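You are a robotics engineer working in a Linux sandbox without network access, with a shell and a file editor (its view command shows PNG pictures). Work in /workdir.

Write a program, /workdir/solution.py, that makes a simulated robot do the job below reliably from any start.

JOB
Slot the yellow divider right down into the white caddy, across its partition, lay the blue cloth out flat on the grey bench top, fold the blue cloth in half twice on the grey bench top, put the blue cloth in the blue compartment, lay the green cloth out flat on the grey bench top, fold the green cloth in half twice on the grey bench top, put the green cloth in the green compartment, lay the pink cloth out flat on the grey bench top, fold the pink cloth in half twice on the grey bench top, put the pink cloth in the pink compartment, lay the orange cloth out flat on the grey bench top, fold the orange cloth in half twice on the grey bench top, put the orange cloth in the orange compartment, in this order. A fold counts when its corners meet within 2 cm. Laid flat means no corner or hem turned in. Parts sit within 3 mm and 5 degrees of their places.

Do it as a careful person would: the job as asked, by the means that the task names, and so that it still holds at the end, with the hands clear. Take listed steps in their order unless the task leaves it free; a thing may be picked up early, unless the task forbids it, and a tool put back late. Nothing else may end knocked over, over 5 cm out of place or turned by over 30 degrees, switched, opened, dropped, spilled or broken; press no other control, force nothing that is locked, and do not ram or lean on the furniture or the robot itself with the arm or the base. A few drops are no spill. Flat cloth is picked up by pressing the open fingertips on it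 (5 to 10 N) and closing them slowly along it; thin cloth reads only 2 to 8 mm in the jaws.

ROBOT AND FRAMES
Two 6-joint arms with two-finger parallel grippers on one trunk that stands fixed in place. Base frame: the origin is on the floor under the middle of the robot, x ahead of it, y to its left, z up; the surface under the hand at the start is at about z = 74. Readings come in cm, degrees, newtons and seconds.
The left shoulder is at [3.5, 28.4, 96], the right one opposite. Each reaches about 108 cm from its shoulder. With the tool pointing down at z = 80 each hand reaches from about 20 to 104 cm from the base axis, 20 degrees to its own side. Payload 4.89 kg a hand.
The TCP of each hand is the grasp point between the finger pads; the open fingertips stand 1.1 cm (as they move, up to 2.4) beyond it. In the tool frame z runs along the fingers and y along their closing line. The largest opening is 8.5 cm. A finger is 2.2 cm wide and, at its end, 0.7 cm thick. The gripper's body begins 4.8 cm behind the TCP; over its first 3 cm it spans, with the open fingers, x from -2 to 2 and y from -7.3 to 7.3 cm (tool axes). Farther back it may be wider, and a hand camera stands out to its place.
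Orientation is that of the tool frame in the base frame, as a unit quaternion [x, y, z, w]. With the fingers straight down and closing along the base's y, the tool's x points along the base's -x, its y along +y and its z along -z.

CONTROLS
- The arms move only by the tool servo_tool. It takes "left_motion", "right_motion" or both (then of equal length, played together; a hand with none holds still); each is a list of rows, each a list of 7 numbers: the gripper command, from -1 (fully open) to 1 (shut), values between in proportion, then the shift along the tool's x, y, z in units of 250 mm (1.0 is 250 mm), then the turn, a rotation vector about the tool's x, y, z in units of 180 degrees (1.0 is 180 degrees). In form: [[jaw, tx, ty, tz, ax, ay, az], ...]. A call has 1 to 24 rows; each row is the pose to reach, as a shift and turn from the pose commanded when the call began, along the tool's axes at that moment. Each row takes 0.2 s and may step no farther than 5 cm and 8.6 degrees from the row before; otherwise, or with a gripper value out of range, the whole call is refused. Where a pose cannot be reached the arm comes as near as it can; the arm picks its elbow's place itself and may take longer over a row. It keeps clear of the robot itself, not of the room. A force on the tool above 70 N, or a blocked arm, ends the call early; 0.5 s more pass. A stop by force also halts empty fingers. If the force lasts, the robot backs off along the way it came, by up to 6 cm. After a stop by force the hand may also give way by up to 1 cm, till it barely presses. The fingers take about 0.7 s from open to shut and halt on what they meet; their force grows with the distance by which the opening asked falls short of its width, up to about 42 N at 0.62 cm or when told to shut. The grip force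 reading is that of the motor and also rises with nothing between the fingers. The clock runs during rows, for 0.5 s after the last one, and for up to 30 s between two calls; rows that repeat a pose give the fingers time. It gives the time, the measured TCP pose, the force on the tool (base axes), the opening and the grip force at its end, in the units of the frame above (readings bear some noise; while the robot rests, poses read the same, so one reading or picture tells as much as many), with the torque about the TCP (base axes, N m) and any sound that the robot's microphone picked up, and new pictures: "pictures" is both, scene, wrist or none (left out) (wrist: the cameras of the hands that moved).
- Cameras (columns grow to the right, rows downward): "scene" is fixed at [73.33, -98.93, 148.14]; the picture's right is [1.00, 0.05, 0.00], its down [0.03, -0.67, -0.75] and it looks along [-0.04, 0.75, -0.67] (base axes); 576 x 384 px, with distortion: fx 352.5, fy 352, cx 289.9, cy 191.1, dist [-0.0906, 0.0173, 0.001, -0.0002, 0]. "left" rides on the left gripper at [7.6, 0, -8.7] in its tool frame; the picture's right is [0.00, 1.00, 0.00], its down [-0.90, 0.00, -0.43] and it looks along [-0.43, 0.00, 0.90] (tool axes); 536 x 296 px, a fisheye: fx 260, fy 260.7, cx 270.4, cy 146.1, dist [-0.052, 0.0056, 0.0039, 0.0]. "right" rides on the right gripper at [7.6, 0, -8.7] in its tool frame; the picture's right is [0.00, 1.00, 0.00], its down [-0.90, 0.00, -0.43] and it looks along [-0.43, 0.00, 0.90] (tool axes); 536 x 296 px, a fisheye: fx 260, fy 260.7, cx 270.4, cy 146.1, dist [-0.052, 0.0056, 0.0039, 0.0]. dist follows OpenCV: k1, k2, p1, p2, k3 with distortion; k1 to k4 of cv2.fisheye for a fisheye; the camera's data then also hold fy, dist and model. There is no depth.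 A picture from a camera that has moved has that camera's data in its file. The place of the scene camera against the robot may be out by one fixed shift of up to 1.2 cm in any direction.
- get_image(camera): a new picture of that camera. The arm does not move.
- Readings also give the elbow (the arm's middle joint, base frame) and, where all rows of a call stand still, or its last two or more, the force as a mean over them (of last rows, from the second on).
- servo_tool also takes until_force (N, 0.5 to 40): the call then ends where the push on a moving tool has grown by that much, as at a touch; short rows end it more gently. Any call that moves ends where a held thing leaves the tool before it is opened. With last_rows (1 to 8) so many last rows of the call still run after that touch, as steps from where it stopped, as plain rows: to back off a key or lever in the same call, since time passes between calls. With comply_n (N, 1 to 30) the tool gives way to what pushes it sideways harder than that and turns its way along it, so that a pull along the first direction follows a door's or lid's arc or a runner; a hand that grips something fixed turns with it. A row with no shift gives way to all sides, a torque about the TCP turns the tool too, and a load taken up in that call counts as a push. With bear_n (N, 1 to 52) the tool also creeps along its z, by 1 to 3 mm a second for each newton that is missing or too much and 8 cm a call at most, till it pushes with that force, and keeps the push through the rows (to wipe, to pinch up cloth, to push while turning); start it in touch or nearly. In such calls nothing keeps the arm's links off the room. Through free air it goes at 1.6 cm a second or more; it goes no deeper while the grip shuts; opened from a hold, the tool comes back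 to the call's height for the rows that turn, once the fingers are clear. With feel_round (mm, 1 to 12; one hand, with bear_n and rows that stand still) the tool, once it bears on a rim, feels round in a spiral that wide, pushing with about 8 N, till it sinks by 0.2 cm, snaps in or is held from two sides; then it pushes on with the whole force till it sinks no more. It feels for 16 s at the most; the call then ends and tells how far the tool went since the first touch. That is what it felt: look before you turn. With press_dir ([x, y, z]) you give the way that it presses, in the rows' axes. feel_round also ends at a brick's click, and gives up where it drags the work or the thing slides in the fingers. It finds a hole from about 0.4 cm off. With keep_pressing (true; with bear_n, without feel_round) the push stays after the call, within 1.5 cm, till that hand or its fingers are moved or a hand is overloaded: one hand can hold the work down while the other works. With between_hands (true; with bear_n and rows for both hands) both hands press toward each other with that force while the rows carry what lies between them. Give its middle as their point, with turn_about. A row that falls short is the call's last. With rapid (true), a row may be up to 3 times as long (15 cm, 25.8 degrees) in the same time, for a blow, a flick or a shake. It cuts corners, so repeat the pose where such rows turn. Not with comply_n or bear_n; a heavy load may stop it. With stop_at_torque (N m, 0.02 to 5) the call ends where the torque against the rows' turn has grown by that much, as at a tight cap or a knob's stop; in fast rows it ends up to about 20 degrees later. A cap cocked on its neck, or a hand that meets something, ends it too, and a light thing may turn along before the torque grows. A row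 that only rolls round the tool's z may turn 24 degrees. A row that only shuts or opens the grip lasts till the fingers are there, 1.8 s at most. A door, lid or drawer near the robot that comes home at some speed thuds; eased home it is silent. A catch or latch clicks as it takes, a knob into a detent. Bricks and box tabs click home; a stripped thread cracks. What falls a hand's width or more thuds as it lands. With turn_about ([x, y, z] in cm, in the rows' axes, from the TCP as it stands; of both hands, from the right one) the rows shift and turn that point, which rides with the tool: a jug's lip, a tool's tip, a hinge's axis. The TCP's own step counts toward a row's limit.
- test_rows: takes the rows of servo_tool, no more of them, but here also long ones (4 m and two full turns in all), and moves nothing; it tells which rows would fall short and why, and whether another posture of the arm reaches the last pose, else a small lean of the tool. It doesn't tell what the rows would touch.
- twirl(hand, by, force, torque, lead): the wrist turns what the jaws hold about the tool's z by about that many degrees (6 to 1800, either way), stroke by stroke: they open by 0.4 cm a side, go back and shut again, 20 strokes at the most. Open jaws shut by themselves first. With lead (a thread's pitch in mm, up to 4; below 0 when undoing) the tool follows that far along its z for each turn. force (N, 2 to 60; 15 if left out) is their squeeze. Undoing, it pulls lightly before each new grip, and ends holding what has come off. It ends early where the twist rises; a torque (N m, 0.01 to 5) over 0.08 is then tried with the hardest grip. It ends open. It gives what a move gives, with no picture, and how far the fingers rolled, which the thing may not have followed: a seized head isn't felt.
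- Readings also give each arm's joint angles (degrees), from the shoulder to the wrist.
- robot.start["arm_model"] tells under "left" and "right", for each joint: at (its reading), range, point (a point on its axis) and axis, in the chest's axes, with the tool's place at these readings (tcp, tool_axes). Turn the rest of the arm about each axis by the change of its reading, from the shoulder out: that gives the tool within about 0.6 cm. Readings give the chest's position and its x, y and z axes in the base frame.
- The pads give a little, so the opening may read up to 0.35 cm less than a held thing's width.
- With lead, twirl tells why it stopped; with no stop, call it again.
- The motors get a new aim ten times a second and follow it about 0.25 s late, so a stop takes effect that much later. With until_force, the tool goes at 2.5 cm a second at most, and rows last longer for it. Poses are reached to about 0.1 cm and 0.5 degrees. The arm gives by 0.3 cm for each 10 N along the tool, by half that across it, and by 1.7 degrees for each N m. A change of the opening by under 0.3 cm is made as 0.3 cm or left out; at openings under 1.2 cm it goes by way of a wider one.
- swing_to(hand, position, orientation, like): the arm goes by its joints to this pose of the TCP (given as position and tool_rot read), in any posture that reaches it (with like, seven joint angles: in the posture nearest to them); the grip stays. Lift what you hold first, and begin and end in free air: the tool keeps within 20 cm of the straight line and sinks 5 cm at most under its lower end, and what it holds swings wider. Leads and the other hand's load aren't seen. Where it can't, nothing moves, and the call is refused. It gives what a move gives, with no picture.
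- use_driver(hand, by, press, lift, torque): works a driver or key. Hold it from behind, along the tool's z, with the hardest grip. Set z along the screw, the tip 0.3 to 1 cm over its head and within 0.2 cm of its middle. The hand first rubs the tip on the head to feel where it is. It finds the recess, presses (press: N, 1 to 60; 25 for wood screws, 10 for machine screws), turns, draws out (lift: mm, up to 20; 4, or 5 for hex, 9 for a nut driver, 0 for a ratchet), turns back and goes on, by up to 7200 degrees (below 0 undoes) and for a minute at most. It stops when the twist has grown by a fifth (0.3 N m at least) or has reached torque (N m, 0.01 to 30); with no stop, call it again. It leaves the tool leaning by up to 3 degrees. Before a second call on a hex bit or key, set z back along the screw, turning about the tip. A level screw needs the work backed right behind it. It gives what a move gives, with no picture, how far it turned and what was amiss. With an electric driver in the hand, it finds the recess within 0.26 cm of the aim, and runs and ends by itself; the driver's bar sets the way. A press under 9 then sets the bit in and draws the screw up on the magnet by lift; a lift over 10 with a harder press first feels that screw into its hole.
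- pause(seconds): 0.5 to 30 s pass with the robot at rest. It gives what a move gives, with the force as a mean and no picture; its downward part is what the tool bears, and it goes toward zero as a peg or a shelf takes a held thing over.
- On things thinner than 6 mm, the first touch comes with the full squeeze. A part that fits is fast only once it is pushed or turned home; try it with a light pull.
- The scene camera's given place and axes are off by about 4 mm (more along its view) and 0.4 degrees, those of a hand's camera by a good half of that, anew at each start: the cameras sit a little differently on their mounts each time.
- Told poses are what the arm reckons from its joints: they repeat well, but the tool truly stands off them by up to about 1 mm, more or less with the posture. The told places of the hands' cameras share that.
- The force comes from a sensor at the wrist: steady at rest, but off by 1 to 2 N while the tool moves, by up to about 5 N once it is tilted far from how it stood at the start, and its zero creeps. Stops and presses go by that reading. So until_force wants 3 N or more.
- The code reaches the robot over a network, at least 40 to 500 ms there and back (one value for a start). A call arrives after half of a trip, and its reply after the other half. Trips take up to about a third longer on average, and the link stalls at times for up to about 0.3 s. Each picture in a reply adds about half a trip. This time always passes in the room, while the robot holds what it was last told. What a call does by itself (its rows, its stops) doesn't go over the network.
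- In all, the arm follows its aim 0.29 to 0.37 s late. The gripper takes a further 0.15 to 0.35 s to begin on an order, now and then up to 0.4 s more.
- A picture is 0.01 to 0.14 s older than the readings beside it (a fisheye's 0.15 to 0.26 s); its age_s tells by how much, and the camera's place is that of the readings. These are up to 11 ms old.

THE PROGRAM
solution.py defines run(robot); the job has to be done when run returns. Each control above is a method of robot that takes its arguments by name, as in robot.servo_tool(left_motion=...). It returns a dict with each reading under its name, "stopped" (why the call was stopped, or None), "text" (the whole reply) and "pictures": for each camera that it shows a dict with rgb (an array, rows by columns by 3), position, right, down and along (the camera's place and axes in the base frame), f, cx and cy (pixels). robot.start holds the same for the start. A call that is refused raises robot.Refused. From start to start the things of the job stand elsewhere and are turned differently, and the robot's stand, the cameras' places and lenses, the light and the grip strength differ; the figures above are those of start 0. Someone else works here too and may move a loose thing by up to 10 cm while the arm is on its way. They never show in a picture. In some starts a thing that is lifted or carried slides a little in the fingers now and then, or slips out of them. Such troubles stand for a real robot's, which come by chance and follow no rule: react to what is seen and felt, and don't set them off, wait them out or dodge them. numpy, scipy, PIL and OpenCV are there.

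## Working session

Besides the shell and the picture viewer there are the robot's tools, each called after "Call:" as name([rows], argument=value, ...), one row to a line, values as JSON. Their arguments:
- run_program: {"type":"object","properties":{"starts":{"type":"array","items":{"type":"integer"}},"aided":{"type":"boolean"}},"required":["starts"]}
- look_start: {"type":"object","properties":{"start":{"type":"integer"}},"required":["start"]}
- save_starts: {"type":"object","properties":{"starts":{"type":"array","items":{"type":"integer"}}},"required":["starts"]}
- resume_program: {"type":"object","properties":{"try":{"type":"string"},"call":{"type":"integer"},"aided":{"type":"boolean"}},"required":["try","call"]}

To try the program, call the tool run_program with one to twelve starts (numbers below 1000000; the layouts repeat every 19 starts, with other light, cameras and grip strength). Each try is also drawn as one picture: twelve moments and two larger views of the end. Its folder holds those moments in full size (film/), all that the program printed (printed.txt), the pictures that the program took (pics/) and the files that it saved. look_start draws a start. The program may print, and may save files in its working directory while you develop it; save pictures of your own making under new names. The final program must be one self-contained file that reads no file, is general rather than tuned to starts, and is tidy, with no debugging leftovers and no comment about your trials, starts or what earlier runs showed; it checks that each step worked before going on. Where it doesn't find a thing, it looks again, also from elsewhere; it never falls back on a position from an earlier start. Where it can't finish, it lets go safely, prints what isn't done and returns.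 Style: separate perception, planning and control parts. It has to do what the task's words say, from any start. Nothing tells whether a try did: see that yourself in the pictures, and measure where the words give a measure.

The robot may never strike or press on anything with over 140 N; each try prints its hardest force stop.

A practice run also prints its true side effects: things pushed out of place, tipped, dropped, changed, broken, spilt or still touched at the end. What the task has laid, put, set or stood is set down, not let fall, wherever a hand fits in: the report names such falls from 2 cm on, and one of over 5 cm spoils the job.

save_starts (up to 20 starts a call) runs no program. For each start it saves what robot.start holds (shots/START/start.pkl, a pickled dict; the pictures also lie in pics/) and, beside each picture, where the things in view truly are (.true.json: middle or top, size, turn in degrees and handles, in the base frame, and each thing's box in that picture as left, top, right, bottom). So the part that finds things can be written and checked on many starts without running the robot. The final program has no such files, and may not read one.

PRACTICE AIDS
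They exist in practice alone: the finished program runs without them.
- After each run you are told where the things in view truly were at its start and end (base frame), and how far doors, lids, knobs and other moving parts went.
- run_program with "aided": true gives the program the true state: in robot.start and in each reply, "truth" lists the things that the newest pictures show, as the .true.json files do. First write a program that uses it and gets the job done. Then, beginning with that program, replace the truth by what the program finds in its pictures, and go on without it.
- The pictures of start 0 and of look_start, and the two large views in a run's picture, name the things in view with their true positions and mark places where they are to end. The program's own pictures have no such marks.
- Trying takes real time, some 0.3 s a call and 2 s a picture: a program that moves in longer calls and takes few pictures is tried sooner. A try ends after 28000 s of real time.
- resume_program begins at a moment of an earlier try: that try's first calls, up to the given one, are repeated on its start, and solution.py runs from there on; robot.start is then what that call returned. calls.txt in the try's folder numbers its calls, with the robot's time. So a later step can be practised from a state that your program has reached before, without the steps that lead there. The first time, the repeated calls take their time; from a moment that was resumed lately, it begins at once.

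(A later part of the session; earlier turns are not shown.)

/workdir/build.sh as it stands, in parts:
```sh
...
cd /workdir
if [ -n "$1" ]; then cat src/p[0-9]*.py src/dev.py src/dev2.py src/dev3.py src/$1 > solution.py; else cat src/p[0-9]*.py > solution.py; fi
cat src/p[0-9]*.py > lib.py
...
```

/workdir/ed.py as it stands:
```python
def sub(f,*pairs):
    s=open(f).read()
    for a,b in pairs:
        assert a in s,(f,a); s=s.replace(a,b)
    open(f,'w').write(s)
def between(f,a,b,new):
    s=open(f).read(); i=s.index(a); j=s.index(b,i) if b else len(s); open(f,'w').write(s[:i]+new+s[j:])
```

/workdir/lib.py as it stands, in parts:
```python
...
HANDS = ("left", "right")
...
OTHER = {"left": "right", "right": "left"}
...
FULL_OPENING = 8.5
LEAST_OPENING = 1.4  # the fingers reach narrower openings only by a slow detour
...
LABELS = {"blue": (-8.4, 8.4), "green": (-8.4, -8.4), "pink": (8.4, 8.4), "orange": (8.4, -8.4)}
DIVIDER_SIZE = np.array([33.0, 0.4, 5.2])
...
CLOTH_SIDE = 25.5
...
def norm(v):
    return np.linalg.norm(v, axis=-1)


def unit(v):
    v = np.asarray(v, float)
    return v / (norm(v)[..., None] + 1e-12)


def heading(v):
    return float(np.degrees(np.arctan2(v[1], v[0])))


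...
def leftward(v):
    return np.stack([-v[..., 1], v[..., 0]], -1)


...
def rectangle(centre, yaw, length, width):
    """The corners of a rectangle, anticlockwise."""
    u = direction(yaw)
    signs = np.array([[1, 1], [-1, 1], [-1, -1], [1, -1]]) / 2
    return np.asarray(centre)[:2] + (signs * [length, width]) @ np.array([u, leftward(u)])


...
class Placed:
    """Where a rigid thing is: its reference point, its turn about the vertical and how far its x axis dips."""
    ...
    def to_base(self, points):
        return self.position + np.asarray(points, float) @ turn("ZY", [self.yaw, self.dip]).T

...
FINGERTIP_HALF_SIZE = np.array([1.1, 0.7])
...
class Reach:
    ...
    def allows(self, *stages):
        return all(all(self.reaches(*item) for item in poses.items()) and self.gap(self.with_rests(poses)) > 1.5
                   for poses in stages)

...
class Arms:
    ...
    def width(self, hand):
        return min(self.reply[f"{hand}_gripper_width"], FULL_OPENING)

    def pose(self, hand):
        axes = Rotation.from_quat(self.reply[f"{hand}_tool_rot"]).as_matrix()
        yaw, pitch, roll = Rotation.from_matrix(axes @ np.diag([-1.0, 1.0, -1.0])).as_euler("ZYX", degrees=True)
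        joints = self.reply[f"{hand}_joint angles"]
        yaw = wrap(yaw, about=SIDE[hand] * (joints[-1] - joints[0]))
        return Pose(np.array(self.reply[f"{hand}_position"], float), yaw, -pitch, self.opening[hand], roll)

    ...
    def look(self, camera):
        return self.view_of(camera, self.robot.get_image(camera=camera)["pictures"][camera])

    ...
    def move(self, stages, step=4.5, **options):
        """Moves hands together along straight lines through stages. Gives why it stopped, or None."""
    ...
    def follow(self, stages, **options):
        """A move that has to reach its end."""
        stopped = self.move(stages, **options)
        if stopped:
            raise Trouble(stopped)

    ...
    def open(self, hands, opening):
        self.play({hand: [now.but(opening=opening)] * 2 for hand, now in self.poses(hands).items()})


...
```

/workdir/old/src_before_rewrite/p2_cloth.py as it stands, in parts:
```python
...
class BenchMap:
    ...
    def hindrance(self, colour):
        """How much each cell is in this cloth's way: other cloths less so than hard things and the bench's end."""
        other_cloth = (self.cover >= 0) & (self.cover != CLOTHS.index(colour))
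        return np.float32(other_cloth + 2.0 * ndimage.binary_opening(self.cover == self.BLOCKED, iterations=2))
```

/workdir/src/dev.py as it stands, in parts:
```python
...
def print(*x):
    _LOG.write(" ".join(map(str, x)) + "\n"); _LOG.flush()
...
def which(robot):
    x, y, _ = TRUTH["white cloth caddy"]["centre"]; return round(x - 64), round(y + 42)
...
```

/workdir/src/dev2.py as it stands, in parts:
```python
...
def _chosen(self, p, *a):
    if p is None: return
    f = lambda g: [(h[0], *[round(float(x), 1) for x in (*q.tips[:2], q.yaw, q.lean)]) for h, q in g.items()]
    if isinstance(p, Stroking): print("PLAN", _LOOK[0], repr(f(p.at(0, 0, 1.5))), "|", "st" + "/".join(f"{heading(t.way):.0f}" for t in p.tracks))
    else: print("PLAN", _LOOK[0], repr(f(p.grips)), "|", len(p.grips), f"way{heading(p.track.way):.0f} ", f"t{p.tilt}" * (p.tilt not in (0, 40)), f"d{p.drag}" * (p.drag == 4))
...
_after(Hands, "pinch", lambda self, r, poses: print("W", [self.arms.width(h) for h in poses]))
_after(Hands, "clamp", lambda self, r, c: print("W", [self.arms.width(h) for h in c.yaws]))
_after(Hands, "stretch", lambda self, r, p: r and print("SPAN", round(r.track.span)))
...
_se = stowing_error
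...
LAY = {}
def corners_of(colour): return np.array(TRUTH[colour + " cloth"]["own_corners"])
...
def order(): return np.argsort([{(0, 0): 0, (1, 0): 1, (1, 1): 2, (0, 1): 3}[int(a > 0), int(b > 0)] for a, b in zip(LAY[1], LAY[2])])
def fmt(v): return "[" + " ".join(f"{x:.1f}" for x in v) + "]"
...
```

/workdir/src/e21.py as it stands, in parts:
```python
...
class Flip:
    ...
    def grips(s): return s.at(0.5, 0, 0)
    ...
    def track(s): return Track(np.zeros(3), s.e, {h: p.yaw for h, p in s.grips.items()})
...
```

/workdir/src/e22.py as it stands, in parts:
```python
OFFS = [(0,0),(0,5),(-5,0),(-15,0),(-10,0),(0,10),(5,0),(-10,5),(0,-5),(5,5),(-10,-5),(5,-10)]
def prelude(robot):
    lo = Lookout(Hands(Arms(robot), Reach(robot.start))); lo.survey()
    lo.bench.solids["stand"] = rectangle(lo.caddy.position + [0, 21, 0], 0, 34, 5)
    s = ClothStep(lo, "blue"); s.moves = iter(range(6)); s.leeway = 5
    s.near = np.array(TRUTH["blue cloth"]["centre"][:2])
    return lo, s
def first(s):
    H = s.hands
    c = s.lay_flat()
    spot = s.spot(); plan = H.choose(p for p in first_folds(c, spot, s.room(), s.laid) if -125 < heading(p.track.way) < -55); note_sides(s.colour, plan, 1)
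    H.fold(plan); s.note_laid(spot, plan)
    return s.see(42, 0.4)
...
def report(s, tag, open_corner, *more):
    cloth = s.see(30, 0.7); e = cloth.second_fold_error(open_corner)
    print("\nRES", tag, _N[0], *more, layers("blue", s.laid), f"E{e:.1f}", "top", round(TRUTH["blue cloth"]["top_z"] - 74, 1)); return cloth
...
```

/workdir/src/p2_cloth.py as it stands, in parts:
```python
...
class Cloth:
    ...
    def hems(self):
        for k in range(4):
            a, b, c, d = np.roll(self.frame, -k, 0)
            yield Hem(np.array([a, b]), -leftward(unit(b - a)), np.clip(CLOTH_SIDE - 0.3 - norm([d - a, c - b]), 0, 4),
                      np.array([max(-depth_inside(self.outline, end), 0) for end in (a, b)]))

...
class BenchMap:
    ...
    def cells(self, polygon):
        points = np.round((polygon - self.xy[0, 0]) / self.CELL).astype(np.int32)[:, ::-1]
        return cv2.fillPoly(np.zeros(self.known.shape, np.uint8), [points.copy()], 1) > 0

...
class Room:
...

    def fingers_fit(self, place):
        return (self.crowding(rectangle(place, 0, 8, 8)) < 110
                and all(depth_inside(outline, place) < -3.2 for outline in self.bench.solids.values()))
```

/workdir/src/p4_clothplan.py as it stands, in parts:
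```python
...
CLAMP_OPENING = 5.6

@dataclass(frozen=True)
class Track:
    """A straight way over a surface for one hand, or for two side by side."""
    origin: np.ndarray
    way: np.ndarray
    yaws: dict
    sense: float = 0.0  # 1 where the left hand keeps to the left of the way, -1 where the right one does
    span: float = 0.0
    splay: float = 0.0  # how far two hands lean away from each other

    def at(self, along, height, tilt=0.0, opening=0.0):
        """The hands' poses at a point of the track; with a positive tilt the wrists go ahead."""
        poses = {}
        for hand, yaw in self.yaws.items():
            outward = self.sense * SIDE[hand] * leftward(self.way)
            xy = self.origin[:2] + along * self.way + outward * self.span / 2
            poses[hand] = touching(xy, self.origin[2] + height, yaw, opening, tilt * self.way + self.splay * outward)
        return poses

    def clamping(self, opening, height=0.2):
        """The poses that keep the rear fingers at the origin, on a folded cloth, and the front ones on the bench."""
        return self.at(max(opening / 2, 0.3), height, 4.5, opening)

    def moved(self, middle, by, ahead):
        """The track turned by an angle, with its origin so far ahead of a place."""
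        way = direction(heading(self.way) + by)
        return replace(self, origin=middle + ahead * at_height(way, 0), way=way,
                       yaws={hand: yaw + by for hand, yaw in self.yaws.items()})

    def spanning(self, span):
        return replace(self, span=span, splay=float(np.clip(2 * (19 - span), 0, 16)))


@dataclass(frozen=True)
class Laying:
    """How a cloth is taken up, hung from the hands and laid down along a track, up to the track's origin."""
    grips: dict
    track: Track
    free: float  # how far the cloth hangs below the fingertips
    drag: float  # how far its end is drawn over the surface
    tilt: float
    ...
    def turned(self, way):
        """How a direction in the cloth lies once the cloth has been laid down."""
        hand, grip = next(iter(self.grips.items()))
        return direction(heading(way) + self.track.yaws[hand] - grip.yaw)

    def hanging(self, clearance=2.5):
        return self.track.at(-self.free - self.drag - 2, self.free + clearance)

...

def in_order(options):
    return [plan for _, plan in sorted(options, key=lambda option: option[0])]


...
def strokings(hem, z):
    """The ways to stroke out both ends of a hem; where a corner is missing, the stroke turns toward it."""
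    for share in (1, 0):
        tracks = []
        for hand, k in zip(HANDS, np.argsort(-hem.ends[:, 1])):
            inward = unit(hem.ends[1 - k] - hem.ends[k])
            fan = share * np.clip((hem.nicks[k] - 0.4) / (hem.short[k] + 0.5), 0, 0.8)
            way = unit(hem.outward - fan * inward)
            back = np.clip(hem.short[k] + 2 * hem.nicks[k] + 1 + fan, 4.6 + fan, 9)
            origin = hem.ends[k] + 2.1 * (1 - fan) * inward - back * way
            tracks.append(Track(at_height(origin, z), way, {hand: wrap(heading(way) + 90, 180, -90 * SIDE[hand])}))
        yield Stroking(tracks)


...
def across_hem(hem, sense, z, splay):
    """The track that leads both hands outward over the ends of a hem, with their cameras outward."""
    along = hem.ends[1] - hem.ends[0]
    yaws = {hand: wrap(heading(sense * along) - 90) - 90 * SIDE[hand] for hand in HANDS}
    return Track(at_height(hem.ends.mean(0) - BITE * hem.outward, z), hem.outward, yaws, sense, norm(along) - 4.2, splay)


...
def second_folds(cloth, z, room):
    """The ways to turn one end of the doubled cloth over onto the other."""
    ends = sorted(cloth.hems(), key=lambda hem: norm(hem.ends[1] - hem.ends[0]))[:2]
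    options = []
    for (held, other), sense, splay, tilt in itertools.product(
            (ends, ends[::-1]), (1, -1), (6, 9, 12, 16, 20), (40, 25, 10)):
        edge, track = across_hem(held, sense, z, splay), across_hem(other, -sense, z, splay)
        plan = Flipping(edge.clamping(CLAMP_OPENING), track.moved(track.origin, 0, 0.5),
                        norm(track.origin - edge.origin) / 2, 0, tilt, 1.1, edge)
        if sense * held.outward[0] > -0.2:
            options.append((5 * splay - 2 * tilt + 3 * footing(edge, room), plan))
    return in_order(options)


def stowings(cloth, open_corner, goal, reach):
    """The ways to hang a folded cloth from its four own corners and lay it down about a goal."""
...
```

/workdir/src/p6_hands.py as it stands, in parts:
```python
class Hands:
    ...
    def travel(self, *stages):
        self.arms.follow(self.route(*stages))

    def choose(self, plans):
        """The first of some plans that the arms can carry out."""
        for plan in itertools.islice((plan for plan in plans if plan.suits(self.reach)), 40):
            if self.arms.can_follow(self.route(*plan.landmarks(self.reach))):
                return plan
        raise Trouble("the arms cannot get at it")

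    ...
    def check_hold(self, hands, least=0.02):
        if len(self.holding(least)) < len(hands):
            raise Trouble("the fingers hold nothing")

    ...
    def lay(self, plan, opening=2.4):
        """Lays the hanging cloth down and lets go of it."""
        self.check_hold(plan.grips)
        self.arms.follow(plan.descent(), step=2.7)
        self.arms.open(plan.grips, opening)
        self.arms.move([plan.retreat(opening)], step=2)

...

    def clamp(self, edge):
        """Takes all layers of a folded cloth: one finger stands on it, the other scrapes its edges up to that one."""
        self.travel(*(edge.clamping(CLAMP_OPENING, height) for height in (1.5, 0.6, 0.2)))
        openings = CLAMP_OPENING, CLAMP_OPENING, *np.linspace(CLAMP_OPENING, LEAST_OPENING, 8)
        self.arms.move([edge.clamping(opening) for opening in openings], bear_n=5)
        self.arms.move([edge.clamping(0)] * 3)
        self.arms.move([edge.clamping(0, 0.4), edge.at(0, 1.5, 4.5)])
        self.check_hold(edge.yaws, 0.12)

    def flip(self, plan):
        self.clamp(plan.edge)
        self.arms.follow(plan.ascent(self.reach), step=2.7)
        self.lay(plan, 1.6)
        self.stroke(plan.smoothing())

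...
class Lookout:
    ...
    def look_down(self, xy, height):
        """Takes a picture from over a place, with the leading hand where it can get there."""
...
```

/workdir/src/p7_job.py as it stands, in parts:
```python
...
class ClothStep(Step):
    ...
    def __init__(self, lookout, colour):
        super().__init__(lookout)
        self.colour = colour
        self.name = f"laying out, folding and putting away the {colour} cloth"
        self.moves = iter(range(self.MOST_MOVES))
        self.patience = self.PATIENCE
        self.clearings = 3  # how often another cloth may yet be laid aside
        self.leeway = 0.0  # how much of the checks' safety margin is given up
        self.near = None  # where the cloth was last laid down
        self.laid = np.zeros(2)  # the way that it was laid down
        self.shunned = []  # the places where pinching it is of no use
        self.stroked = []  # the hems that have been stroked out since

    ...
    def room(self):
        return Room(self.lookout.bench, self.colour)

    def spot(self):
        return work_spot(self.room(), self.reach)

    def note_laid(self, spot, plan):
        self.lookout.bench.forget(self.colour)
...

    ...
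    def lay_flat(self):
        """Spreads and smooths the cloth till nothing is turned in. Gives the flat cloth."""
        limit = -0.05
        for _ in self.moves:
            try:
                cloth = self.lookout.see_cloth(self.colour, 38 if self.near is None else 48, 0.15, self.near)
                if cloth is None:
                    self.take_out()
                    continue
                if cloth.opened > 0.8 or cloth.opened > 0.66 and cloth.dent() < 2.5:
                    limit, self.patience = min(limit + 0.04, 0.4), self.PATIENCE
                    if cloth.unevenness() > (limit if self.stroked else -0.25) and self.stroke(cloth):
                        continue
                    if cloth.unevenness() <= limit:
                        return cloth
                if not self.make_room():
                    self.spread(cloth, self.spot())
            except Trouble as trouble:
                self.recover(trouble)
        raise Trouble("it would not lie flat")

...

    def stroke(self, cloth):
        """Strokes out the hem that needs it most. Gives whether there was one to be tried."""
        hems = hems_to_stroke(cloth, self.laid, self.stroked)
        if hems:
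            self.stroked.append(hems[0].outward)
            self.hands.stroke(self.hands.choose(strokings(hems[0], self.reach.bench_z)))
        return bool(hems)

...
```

View /workdir/v/a.png

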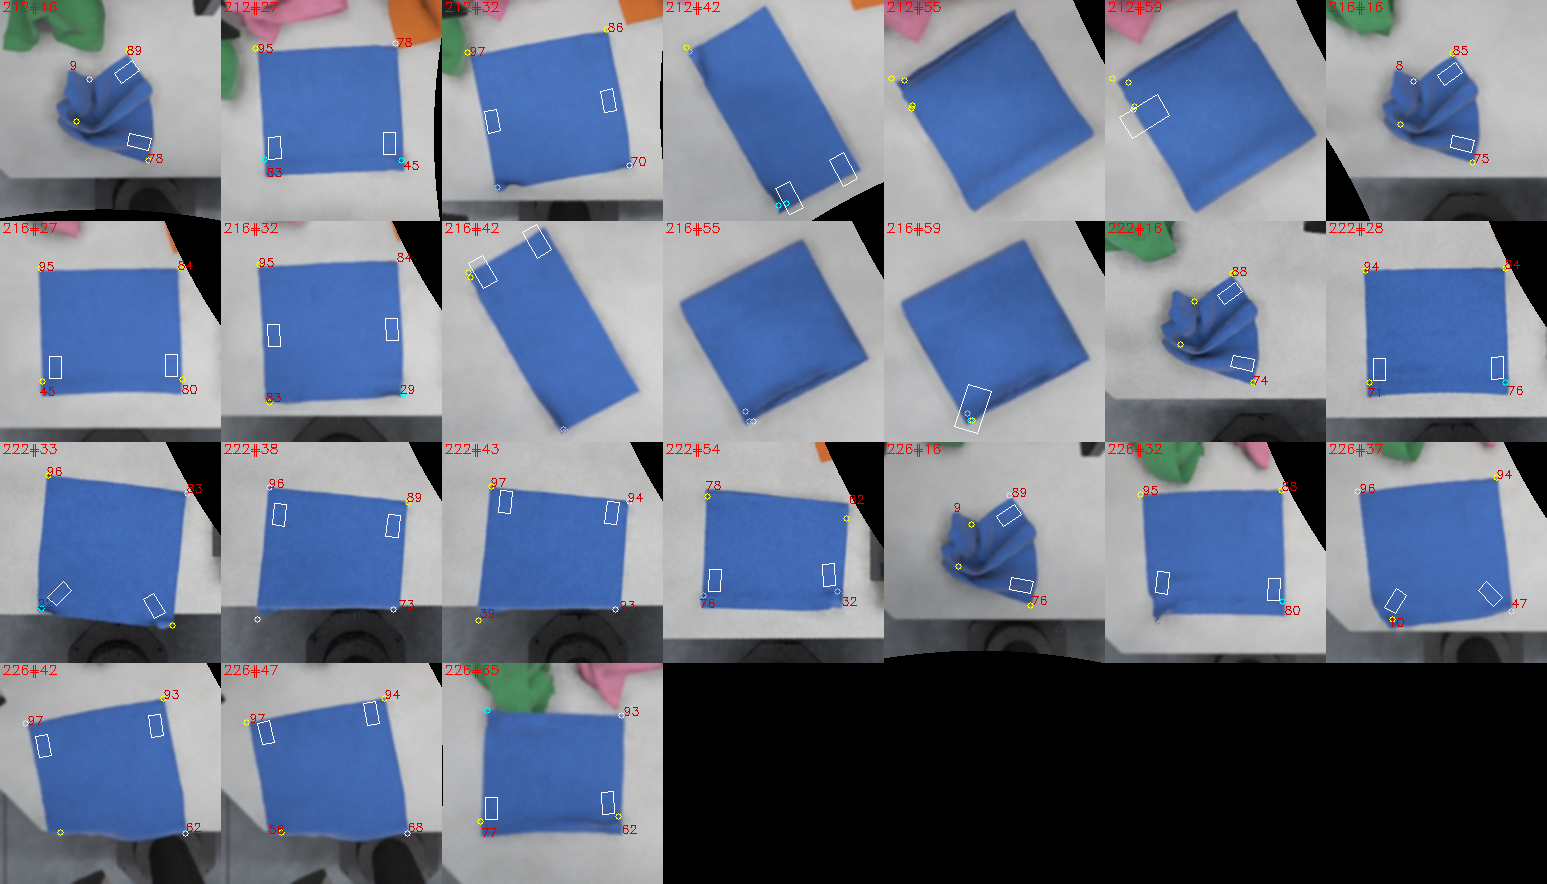

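```bash
cd /workdir
cat > /tmp/e.py <<'E'
from ed import *
f='src/p4_clothplan.py'
sub(f,('''    def clamping(self, opening, height=0.2):
        """The poses that keep the rear fingers at the origin, on a folded cloth, and the front ones on the bench."""
        return self.at(max(opening / 2, 0.3), height, 4.5, opening)
''','''    def clamping(self, opening, thickness=0.0, height=0.2):
        """The poses that keep the rear fingers at the origin, on a folded cloth, and the front ones on the bench."""
        tilt = heading([max(opening, LEAST_OPENING) + FINGERTIP_HALF_SIZE[1], thickness])
        return self.at(max(opening / 2, 0.3), height, max(tilt, 4.5), opening)
'''))
between(f,"@dataclass(frozen=True)\nclass Flipping","def in_order",'''@dataclass(frozen=True)
class ClampedLaying(Laying):
    """A laying that begins with a clamp on all layers of a folded cloth, and ends with smoothing what was clamped."""
    edge: Track = None

    def smoothing(self):
        """The pushing finger keeps high till it is over the edge, so that it cannot drag the top layers along."""
        course = [(0.55 * (opening - 1.5), np.interp(opening, (4.2, 5.1), (-8, -2)), opening)
                  for opening in np.linspace(1.5, 5.9, 11)]
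        return Stroking([self.track.moved(self.track.origin + [0, 0, 0.5], 0, -2.1)], course)

    def landmarks(self, reach):
        return super().landmarks(reach) + self.smoothing().landmarks(reach)


class Flipping(ClampedLaying):
    """Turns one end of a doubled cloth over, on a slack arc, onto the other end."""

    def ascent(self, reach):
        return [self.edge.at(-along * self.free, height * self.free) for along, height in ((0.2, 0.5), (0.7, 0.87))]

    def descent(self):
        at, free = self.track.at, self.free
        return [at(-0.8 * free, 0.8 * free, self.tilt / 3), at(-0.24 * free, 0.42 * free, self.tilt),
                at(0, self.height, self.tilt)]


class Stowing(ClampedLaying):
    """Carries a folded cloth over the caddy's walls."""

    def ascent(self, reach):
        clearance = DIVIDER_SIZE[2] + 3
        return [self.edge.at(-4, self.free), self.edge.at(-4, self.free + clearance), self.hanging(clearance)]

    def descent(self):
        return [self.hanging(), *super().descent()]


@dataclass(frozen=True)
class Stroking:
    """How the hands go along tracks while they press on a cloth."""
    tracks: list
    course: list  # row by row: how far along, the tilt and the opening

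    def at(self, height, along, tilt, opening):
        return {hand: pose for track in self.tracks for hand, pose in track.at(along, height, tilt, opening).items()}

    def approach(self):
        return [self.at(height, *self.course[0]) for height in (1.2, 0.7, 0.2)]

    def push(self):
        return [self.at(0.2, *row) for row in (self.course[0], *self.course, self.course[-1])]

    def landmarks(self, reach):
        return [self.at(7, *self.course[0]), self.at(0, *self.course[0]), self.at(0, *self.course[-1])]

    def suits(self, reach):
        return reach.allows(*self.landmarks(reach))


''')
sub(f,('''    """The ways to stroke out both ends of a hem; where a corner is missing, the stroke turns toward it."""
''','''    """The ways to stroke out both ends of a hem: one finger of each hand holds the cloth, the other pushes on.

    Where a corner is missing, the stroke turns toward it.
    """
    course = [(0.6 * (opening - 1.5), -3.5, opening) for opening in np.linspace(1.5, FULL_OPENING, 10)]
'''),('''        yield Stroking(tracks)
''','''        yield Stroking(tracks, course)


def sliding_back(cloth, spot, room):
    """The way to draw a nearly flat cloth back to the work spot if it has crept up to the bench's edge, or None."""
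    near, *_, far = sorted(cloth.hems(), key=lambda hem: hem.outward[0])
    distance = CLOTH_SIDE / 2 - (far.ends.mean(0) - spot[:2]) @ far.outward
    if distance < 2 or not any(room.is_hard(end + 2 * near.outward) for end in near.ends):
        return None
    return Stroking([across_hem(far, 1, spot[2], 0)], [(along, 0, 0) for along in np.linspace(0, distance + 1, 12)])
'''),("track.moved(track.origin, 0, 0.5)","track.moved(track.origin, 0, 0.7)"))
sub('src/p2_cloth.py',('''    def fingers_fit(''','''    def is_hard(self, place):
        return self.hindrance[self.bench.cells(rectangle(place, 0, 1, 1))].max(initial=0) > 1

    def fingers_fit('''))
f='src/p6_hands.py'
between(f,"    def clamp(self, edge):","    def flip(",'''    def clamp(self, edge, thickness=0.0):
        """Takes all layers of a folded cloth: one finger stands on it, the other scrapes its edges up to that one."""
        self.travel(*(edge.clamping(CLAMP_OPENING, thickness, height) for height in (1.5, 0.6, 0.2)))
        openings = CLAMP_OPENING, CLAMP_OPENING, *np.linspace(CLAMP_OPENING, LEAST_OPENING, 10)
        self.arms.move([edge.clamping(opening, thickness) for opening in openings], bear_n=5)
        self.arms.move([edge.clamping(0, thickness)] * 3)
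        self.arms.move([edge.clamping(0, thickness, 0.4), edge.at(0, 1.5, 4.5)])
        self.check_hold(edge.yaws, 0.12)

''')
sub('src/p7_job.py',('''                    limit, self.patience = min(limit + 0.04, 0.4), self.PATIENCE
''','''                    if self.slide_back(cloth):
                        continue
                    limit, self.patience = min(limit + 0.04, 0.4), self.PATIENCE
'''),("        limit = -0.05\n","        limit = 0.05\n"),('''    def stroke(self, cloth):''','''    def slide_back(self, cloth):
        """Draws the cloth away from the bench's edge. Gives whether that was needed."""
        plan = sliding_back(cloth, self.spot(), self.room())
        if plan is None or self.slides == 0:
            return False
        self.slides -= 1
        self.hands.stroke(self.hands.choose([plan]))
        return True

    def stroke(self, cloth):'''),('''        self.leeway = 0.0  #''','''        self.slides = 6  # how often this one may yet be drawn back from the bench's edge
        self.leeway = 0.0  #'''))
sub('src/dev2.py',("repr(f(p.at(0, 0, 1.5)))","repr(f(p.at(0, 0, 0, 1.5)))"),('lambda self, r, c: print("W"','lambda self, r, c, *a: print("W"'))
E
PYTHONPATH=.:$PYTHONPATH python3 /tmp/e.py
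cat >> src/eh.txt <<'E'
def layers(colour, way):
    c = corners_of(colour)[order()][[1, 0, 3, 2]]; m = np.array(TRUTH[colour + " cloth"]["centre"]); q = c[:3, :2] - c[3, :2]
    lat = leftward(way) * np.sign((c[:, :2].mean(0) - m[:2]) @ leftward(way))
    return f"M {norm(c[:, None, :2] - c[:, :2]).max():.1f} {norm(c[:, None] - c).max():.1f} {fmt(q @ way)}{fmt(q @ lat)} z{fmt(c[:, 2] - 74)}"
E
cp src/eh.txt src/e23.py
cat >> src/e23.py <<'E'
def trial(robot):
    lo, s = prelude(robot); H, A = s.hands, s.arms
    k = OFFS.index(which(robot)); dz = (0.4, 0.52, 0.65)[k % 3]
    doubled = first(s); z = s.reach.bench_z
    f = H.choose(second_folds(doubled, z, s.room())); e = f.track.way; LAY[2] = (corners_of("blue")[:, :2] - doubled.middle) @ e
    open_corner = unit(e - s.laid); oh = min(HANDS, key=lambda h: f.grips[h].xy @ s.laid)
    H.clamp(f.edge); A.follow(f.ascent(s.reach), step=2.7); w = f"{A.width(oh):.2f}/{A.width(OTHER[oh]):.2f}"; H.lay(f, 1.6); H.stroke(f.smoothing())
    s.note_laid(doubled.middle + 6.4 * e, f)
    cloth = report(s, "F", open_corner, f"T{f.tilt}", w)
    goal = Placed(lo.caddy.to_base([*LABELS["blue"], 0]), lo.caddy.yaw)
    plan = H.choose(stowings(cloth, open_corner, goal, s.reach)); (hand,) = plan.grips
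    for dz in (dz, dz + 0.12):
        H.clamp(plan.edge, dz); A.follow([plan.edge.at(-2.5, 4.5)] * 2, step=2); A.look(hand); c = corners_of("blue")[order()][[1, 0, 3, 2]] - A.pose(hand).tips
        _pickle.dump((plan.edge.origin, plan.edge.way, c), open(f"edge{_N[0]}.pk", "wb"))
        print("\nRES     c", _N[0], round(dz, 2), A.width(hand), fmt(c[:, :2] @ plan.edge.way), fmt(c[:, 2]))
        if c[:, 2].min() > -2: break
        A.follow([plan.edge.at(0, 1.5), plan.edge.at(0.3, 0.7)], step=2); A.open([hand], 1.6); A.move([plan.edge.at(2.8, 0.9, 0, 5.6)], step=0.5)
    A.follow(plan.ascent(s.reach), step=2.7); A.look(hand); w = A.width(hand); H.lay(plan, 1.6); A.look(hand)
    at = lambda: (fmt(np.array(TRUTH["blue cloth"]["centre"][:2] - goal.position[:2]) @ np.array([plan.track.way, leftward(plan.track.way)]).T), round(TRUTH["blue cloth"]["top_z"] - 74, 1))
    before = layers("blue", plan.turned(e))[:10], at()
    H.stroke(plan.smoothing()); view = lo.look_down(goal.position[:2], 30)
    print("\nRES    ", *before, _N[0], layers("blue", plan.turned(e)), *at(), f"E{_se(view, lo.caddy, 'blue', plan.turned(open_corner)):.1f}")
E
./build.sh e23.py && for L in 0 1 2 3 4 6 7 9 11 13 17 18; do python3 mock.py $L >/dev/null 2>&1; echo -n "$L: "; grep -h "^RES" /tmp/mock/log.txt | sed -E 's/ M .*//; s/\[.*//; s/RES +//' | tr '\n' '|'; echo; done
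```

```text
0: F 58 T40 0.40/0.40|c 65 0.4 0.4 |c 74 0.52 0.4 ||
1: F 52 T40 0.40/0.40|c 59 0.52 0.4 |c 68 0.64 0.4 ||
2: F 55 T40 0.40/0.40|c 62 0.65 0.4 |c 71 0.77 0.4 ||
3: F 55 T40 0.40/0.40|c 62 0.4 0.4 |c 71 0.52 0.4 ||
4: F 65 T25 0.40/0.40|c 72 0.52 0.4 |c 81 0.64 0.4 ||
6: F 52 T40 0.40/0.40|c 59 0.65 0.4 |c 68 0.77 0.4 ||
7: F 66 T40 0.40/0.40|c 73 0.4 0.4 |c 82 0.52 0.4 ||
9: F 50 T25 0.40/0.40|c 57 0.52 0.4 |c 66 0.64 0.4 ||
11: F 51 T40 0.40/0.40|c 58 0.65 0.4 |c 67 0.77 0.4 ||
13: F 66 T40 0.40/0.40|c 73 0.4 0.4 |c 82 0.52 0.4 ||
17: F 55 T25 0.40/0.40|c 62 0.52 0.4 |c 71 0.64 0.4 ||
18: F 60 T40 0.40/0.40|c 67 0.65 0.4 |c 76 0.77 0.4 ||
```

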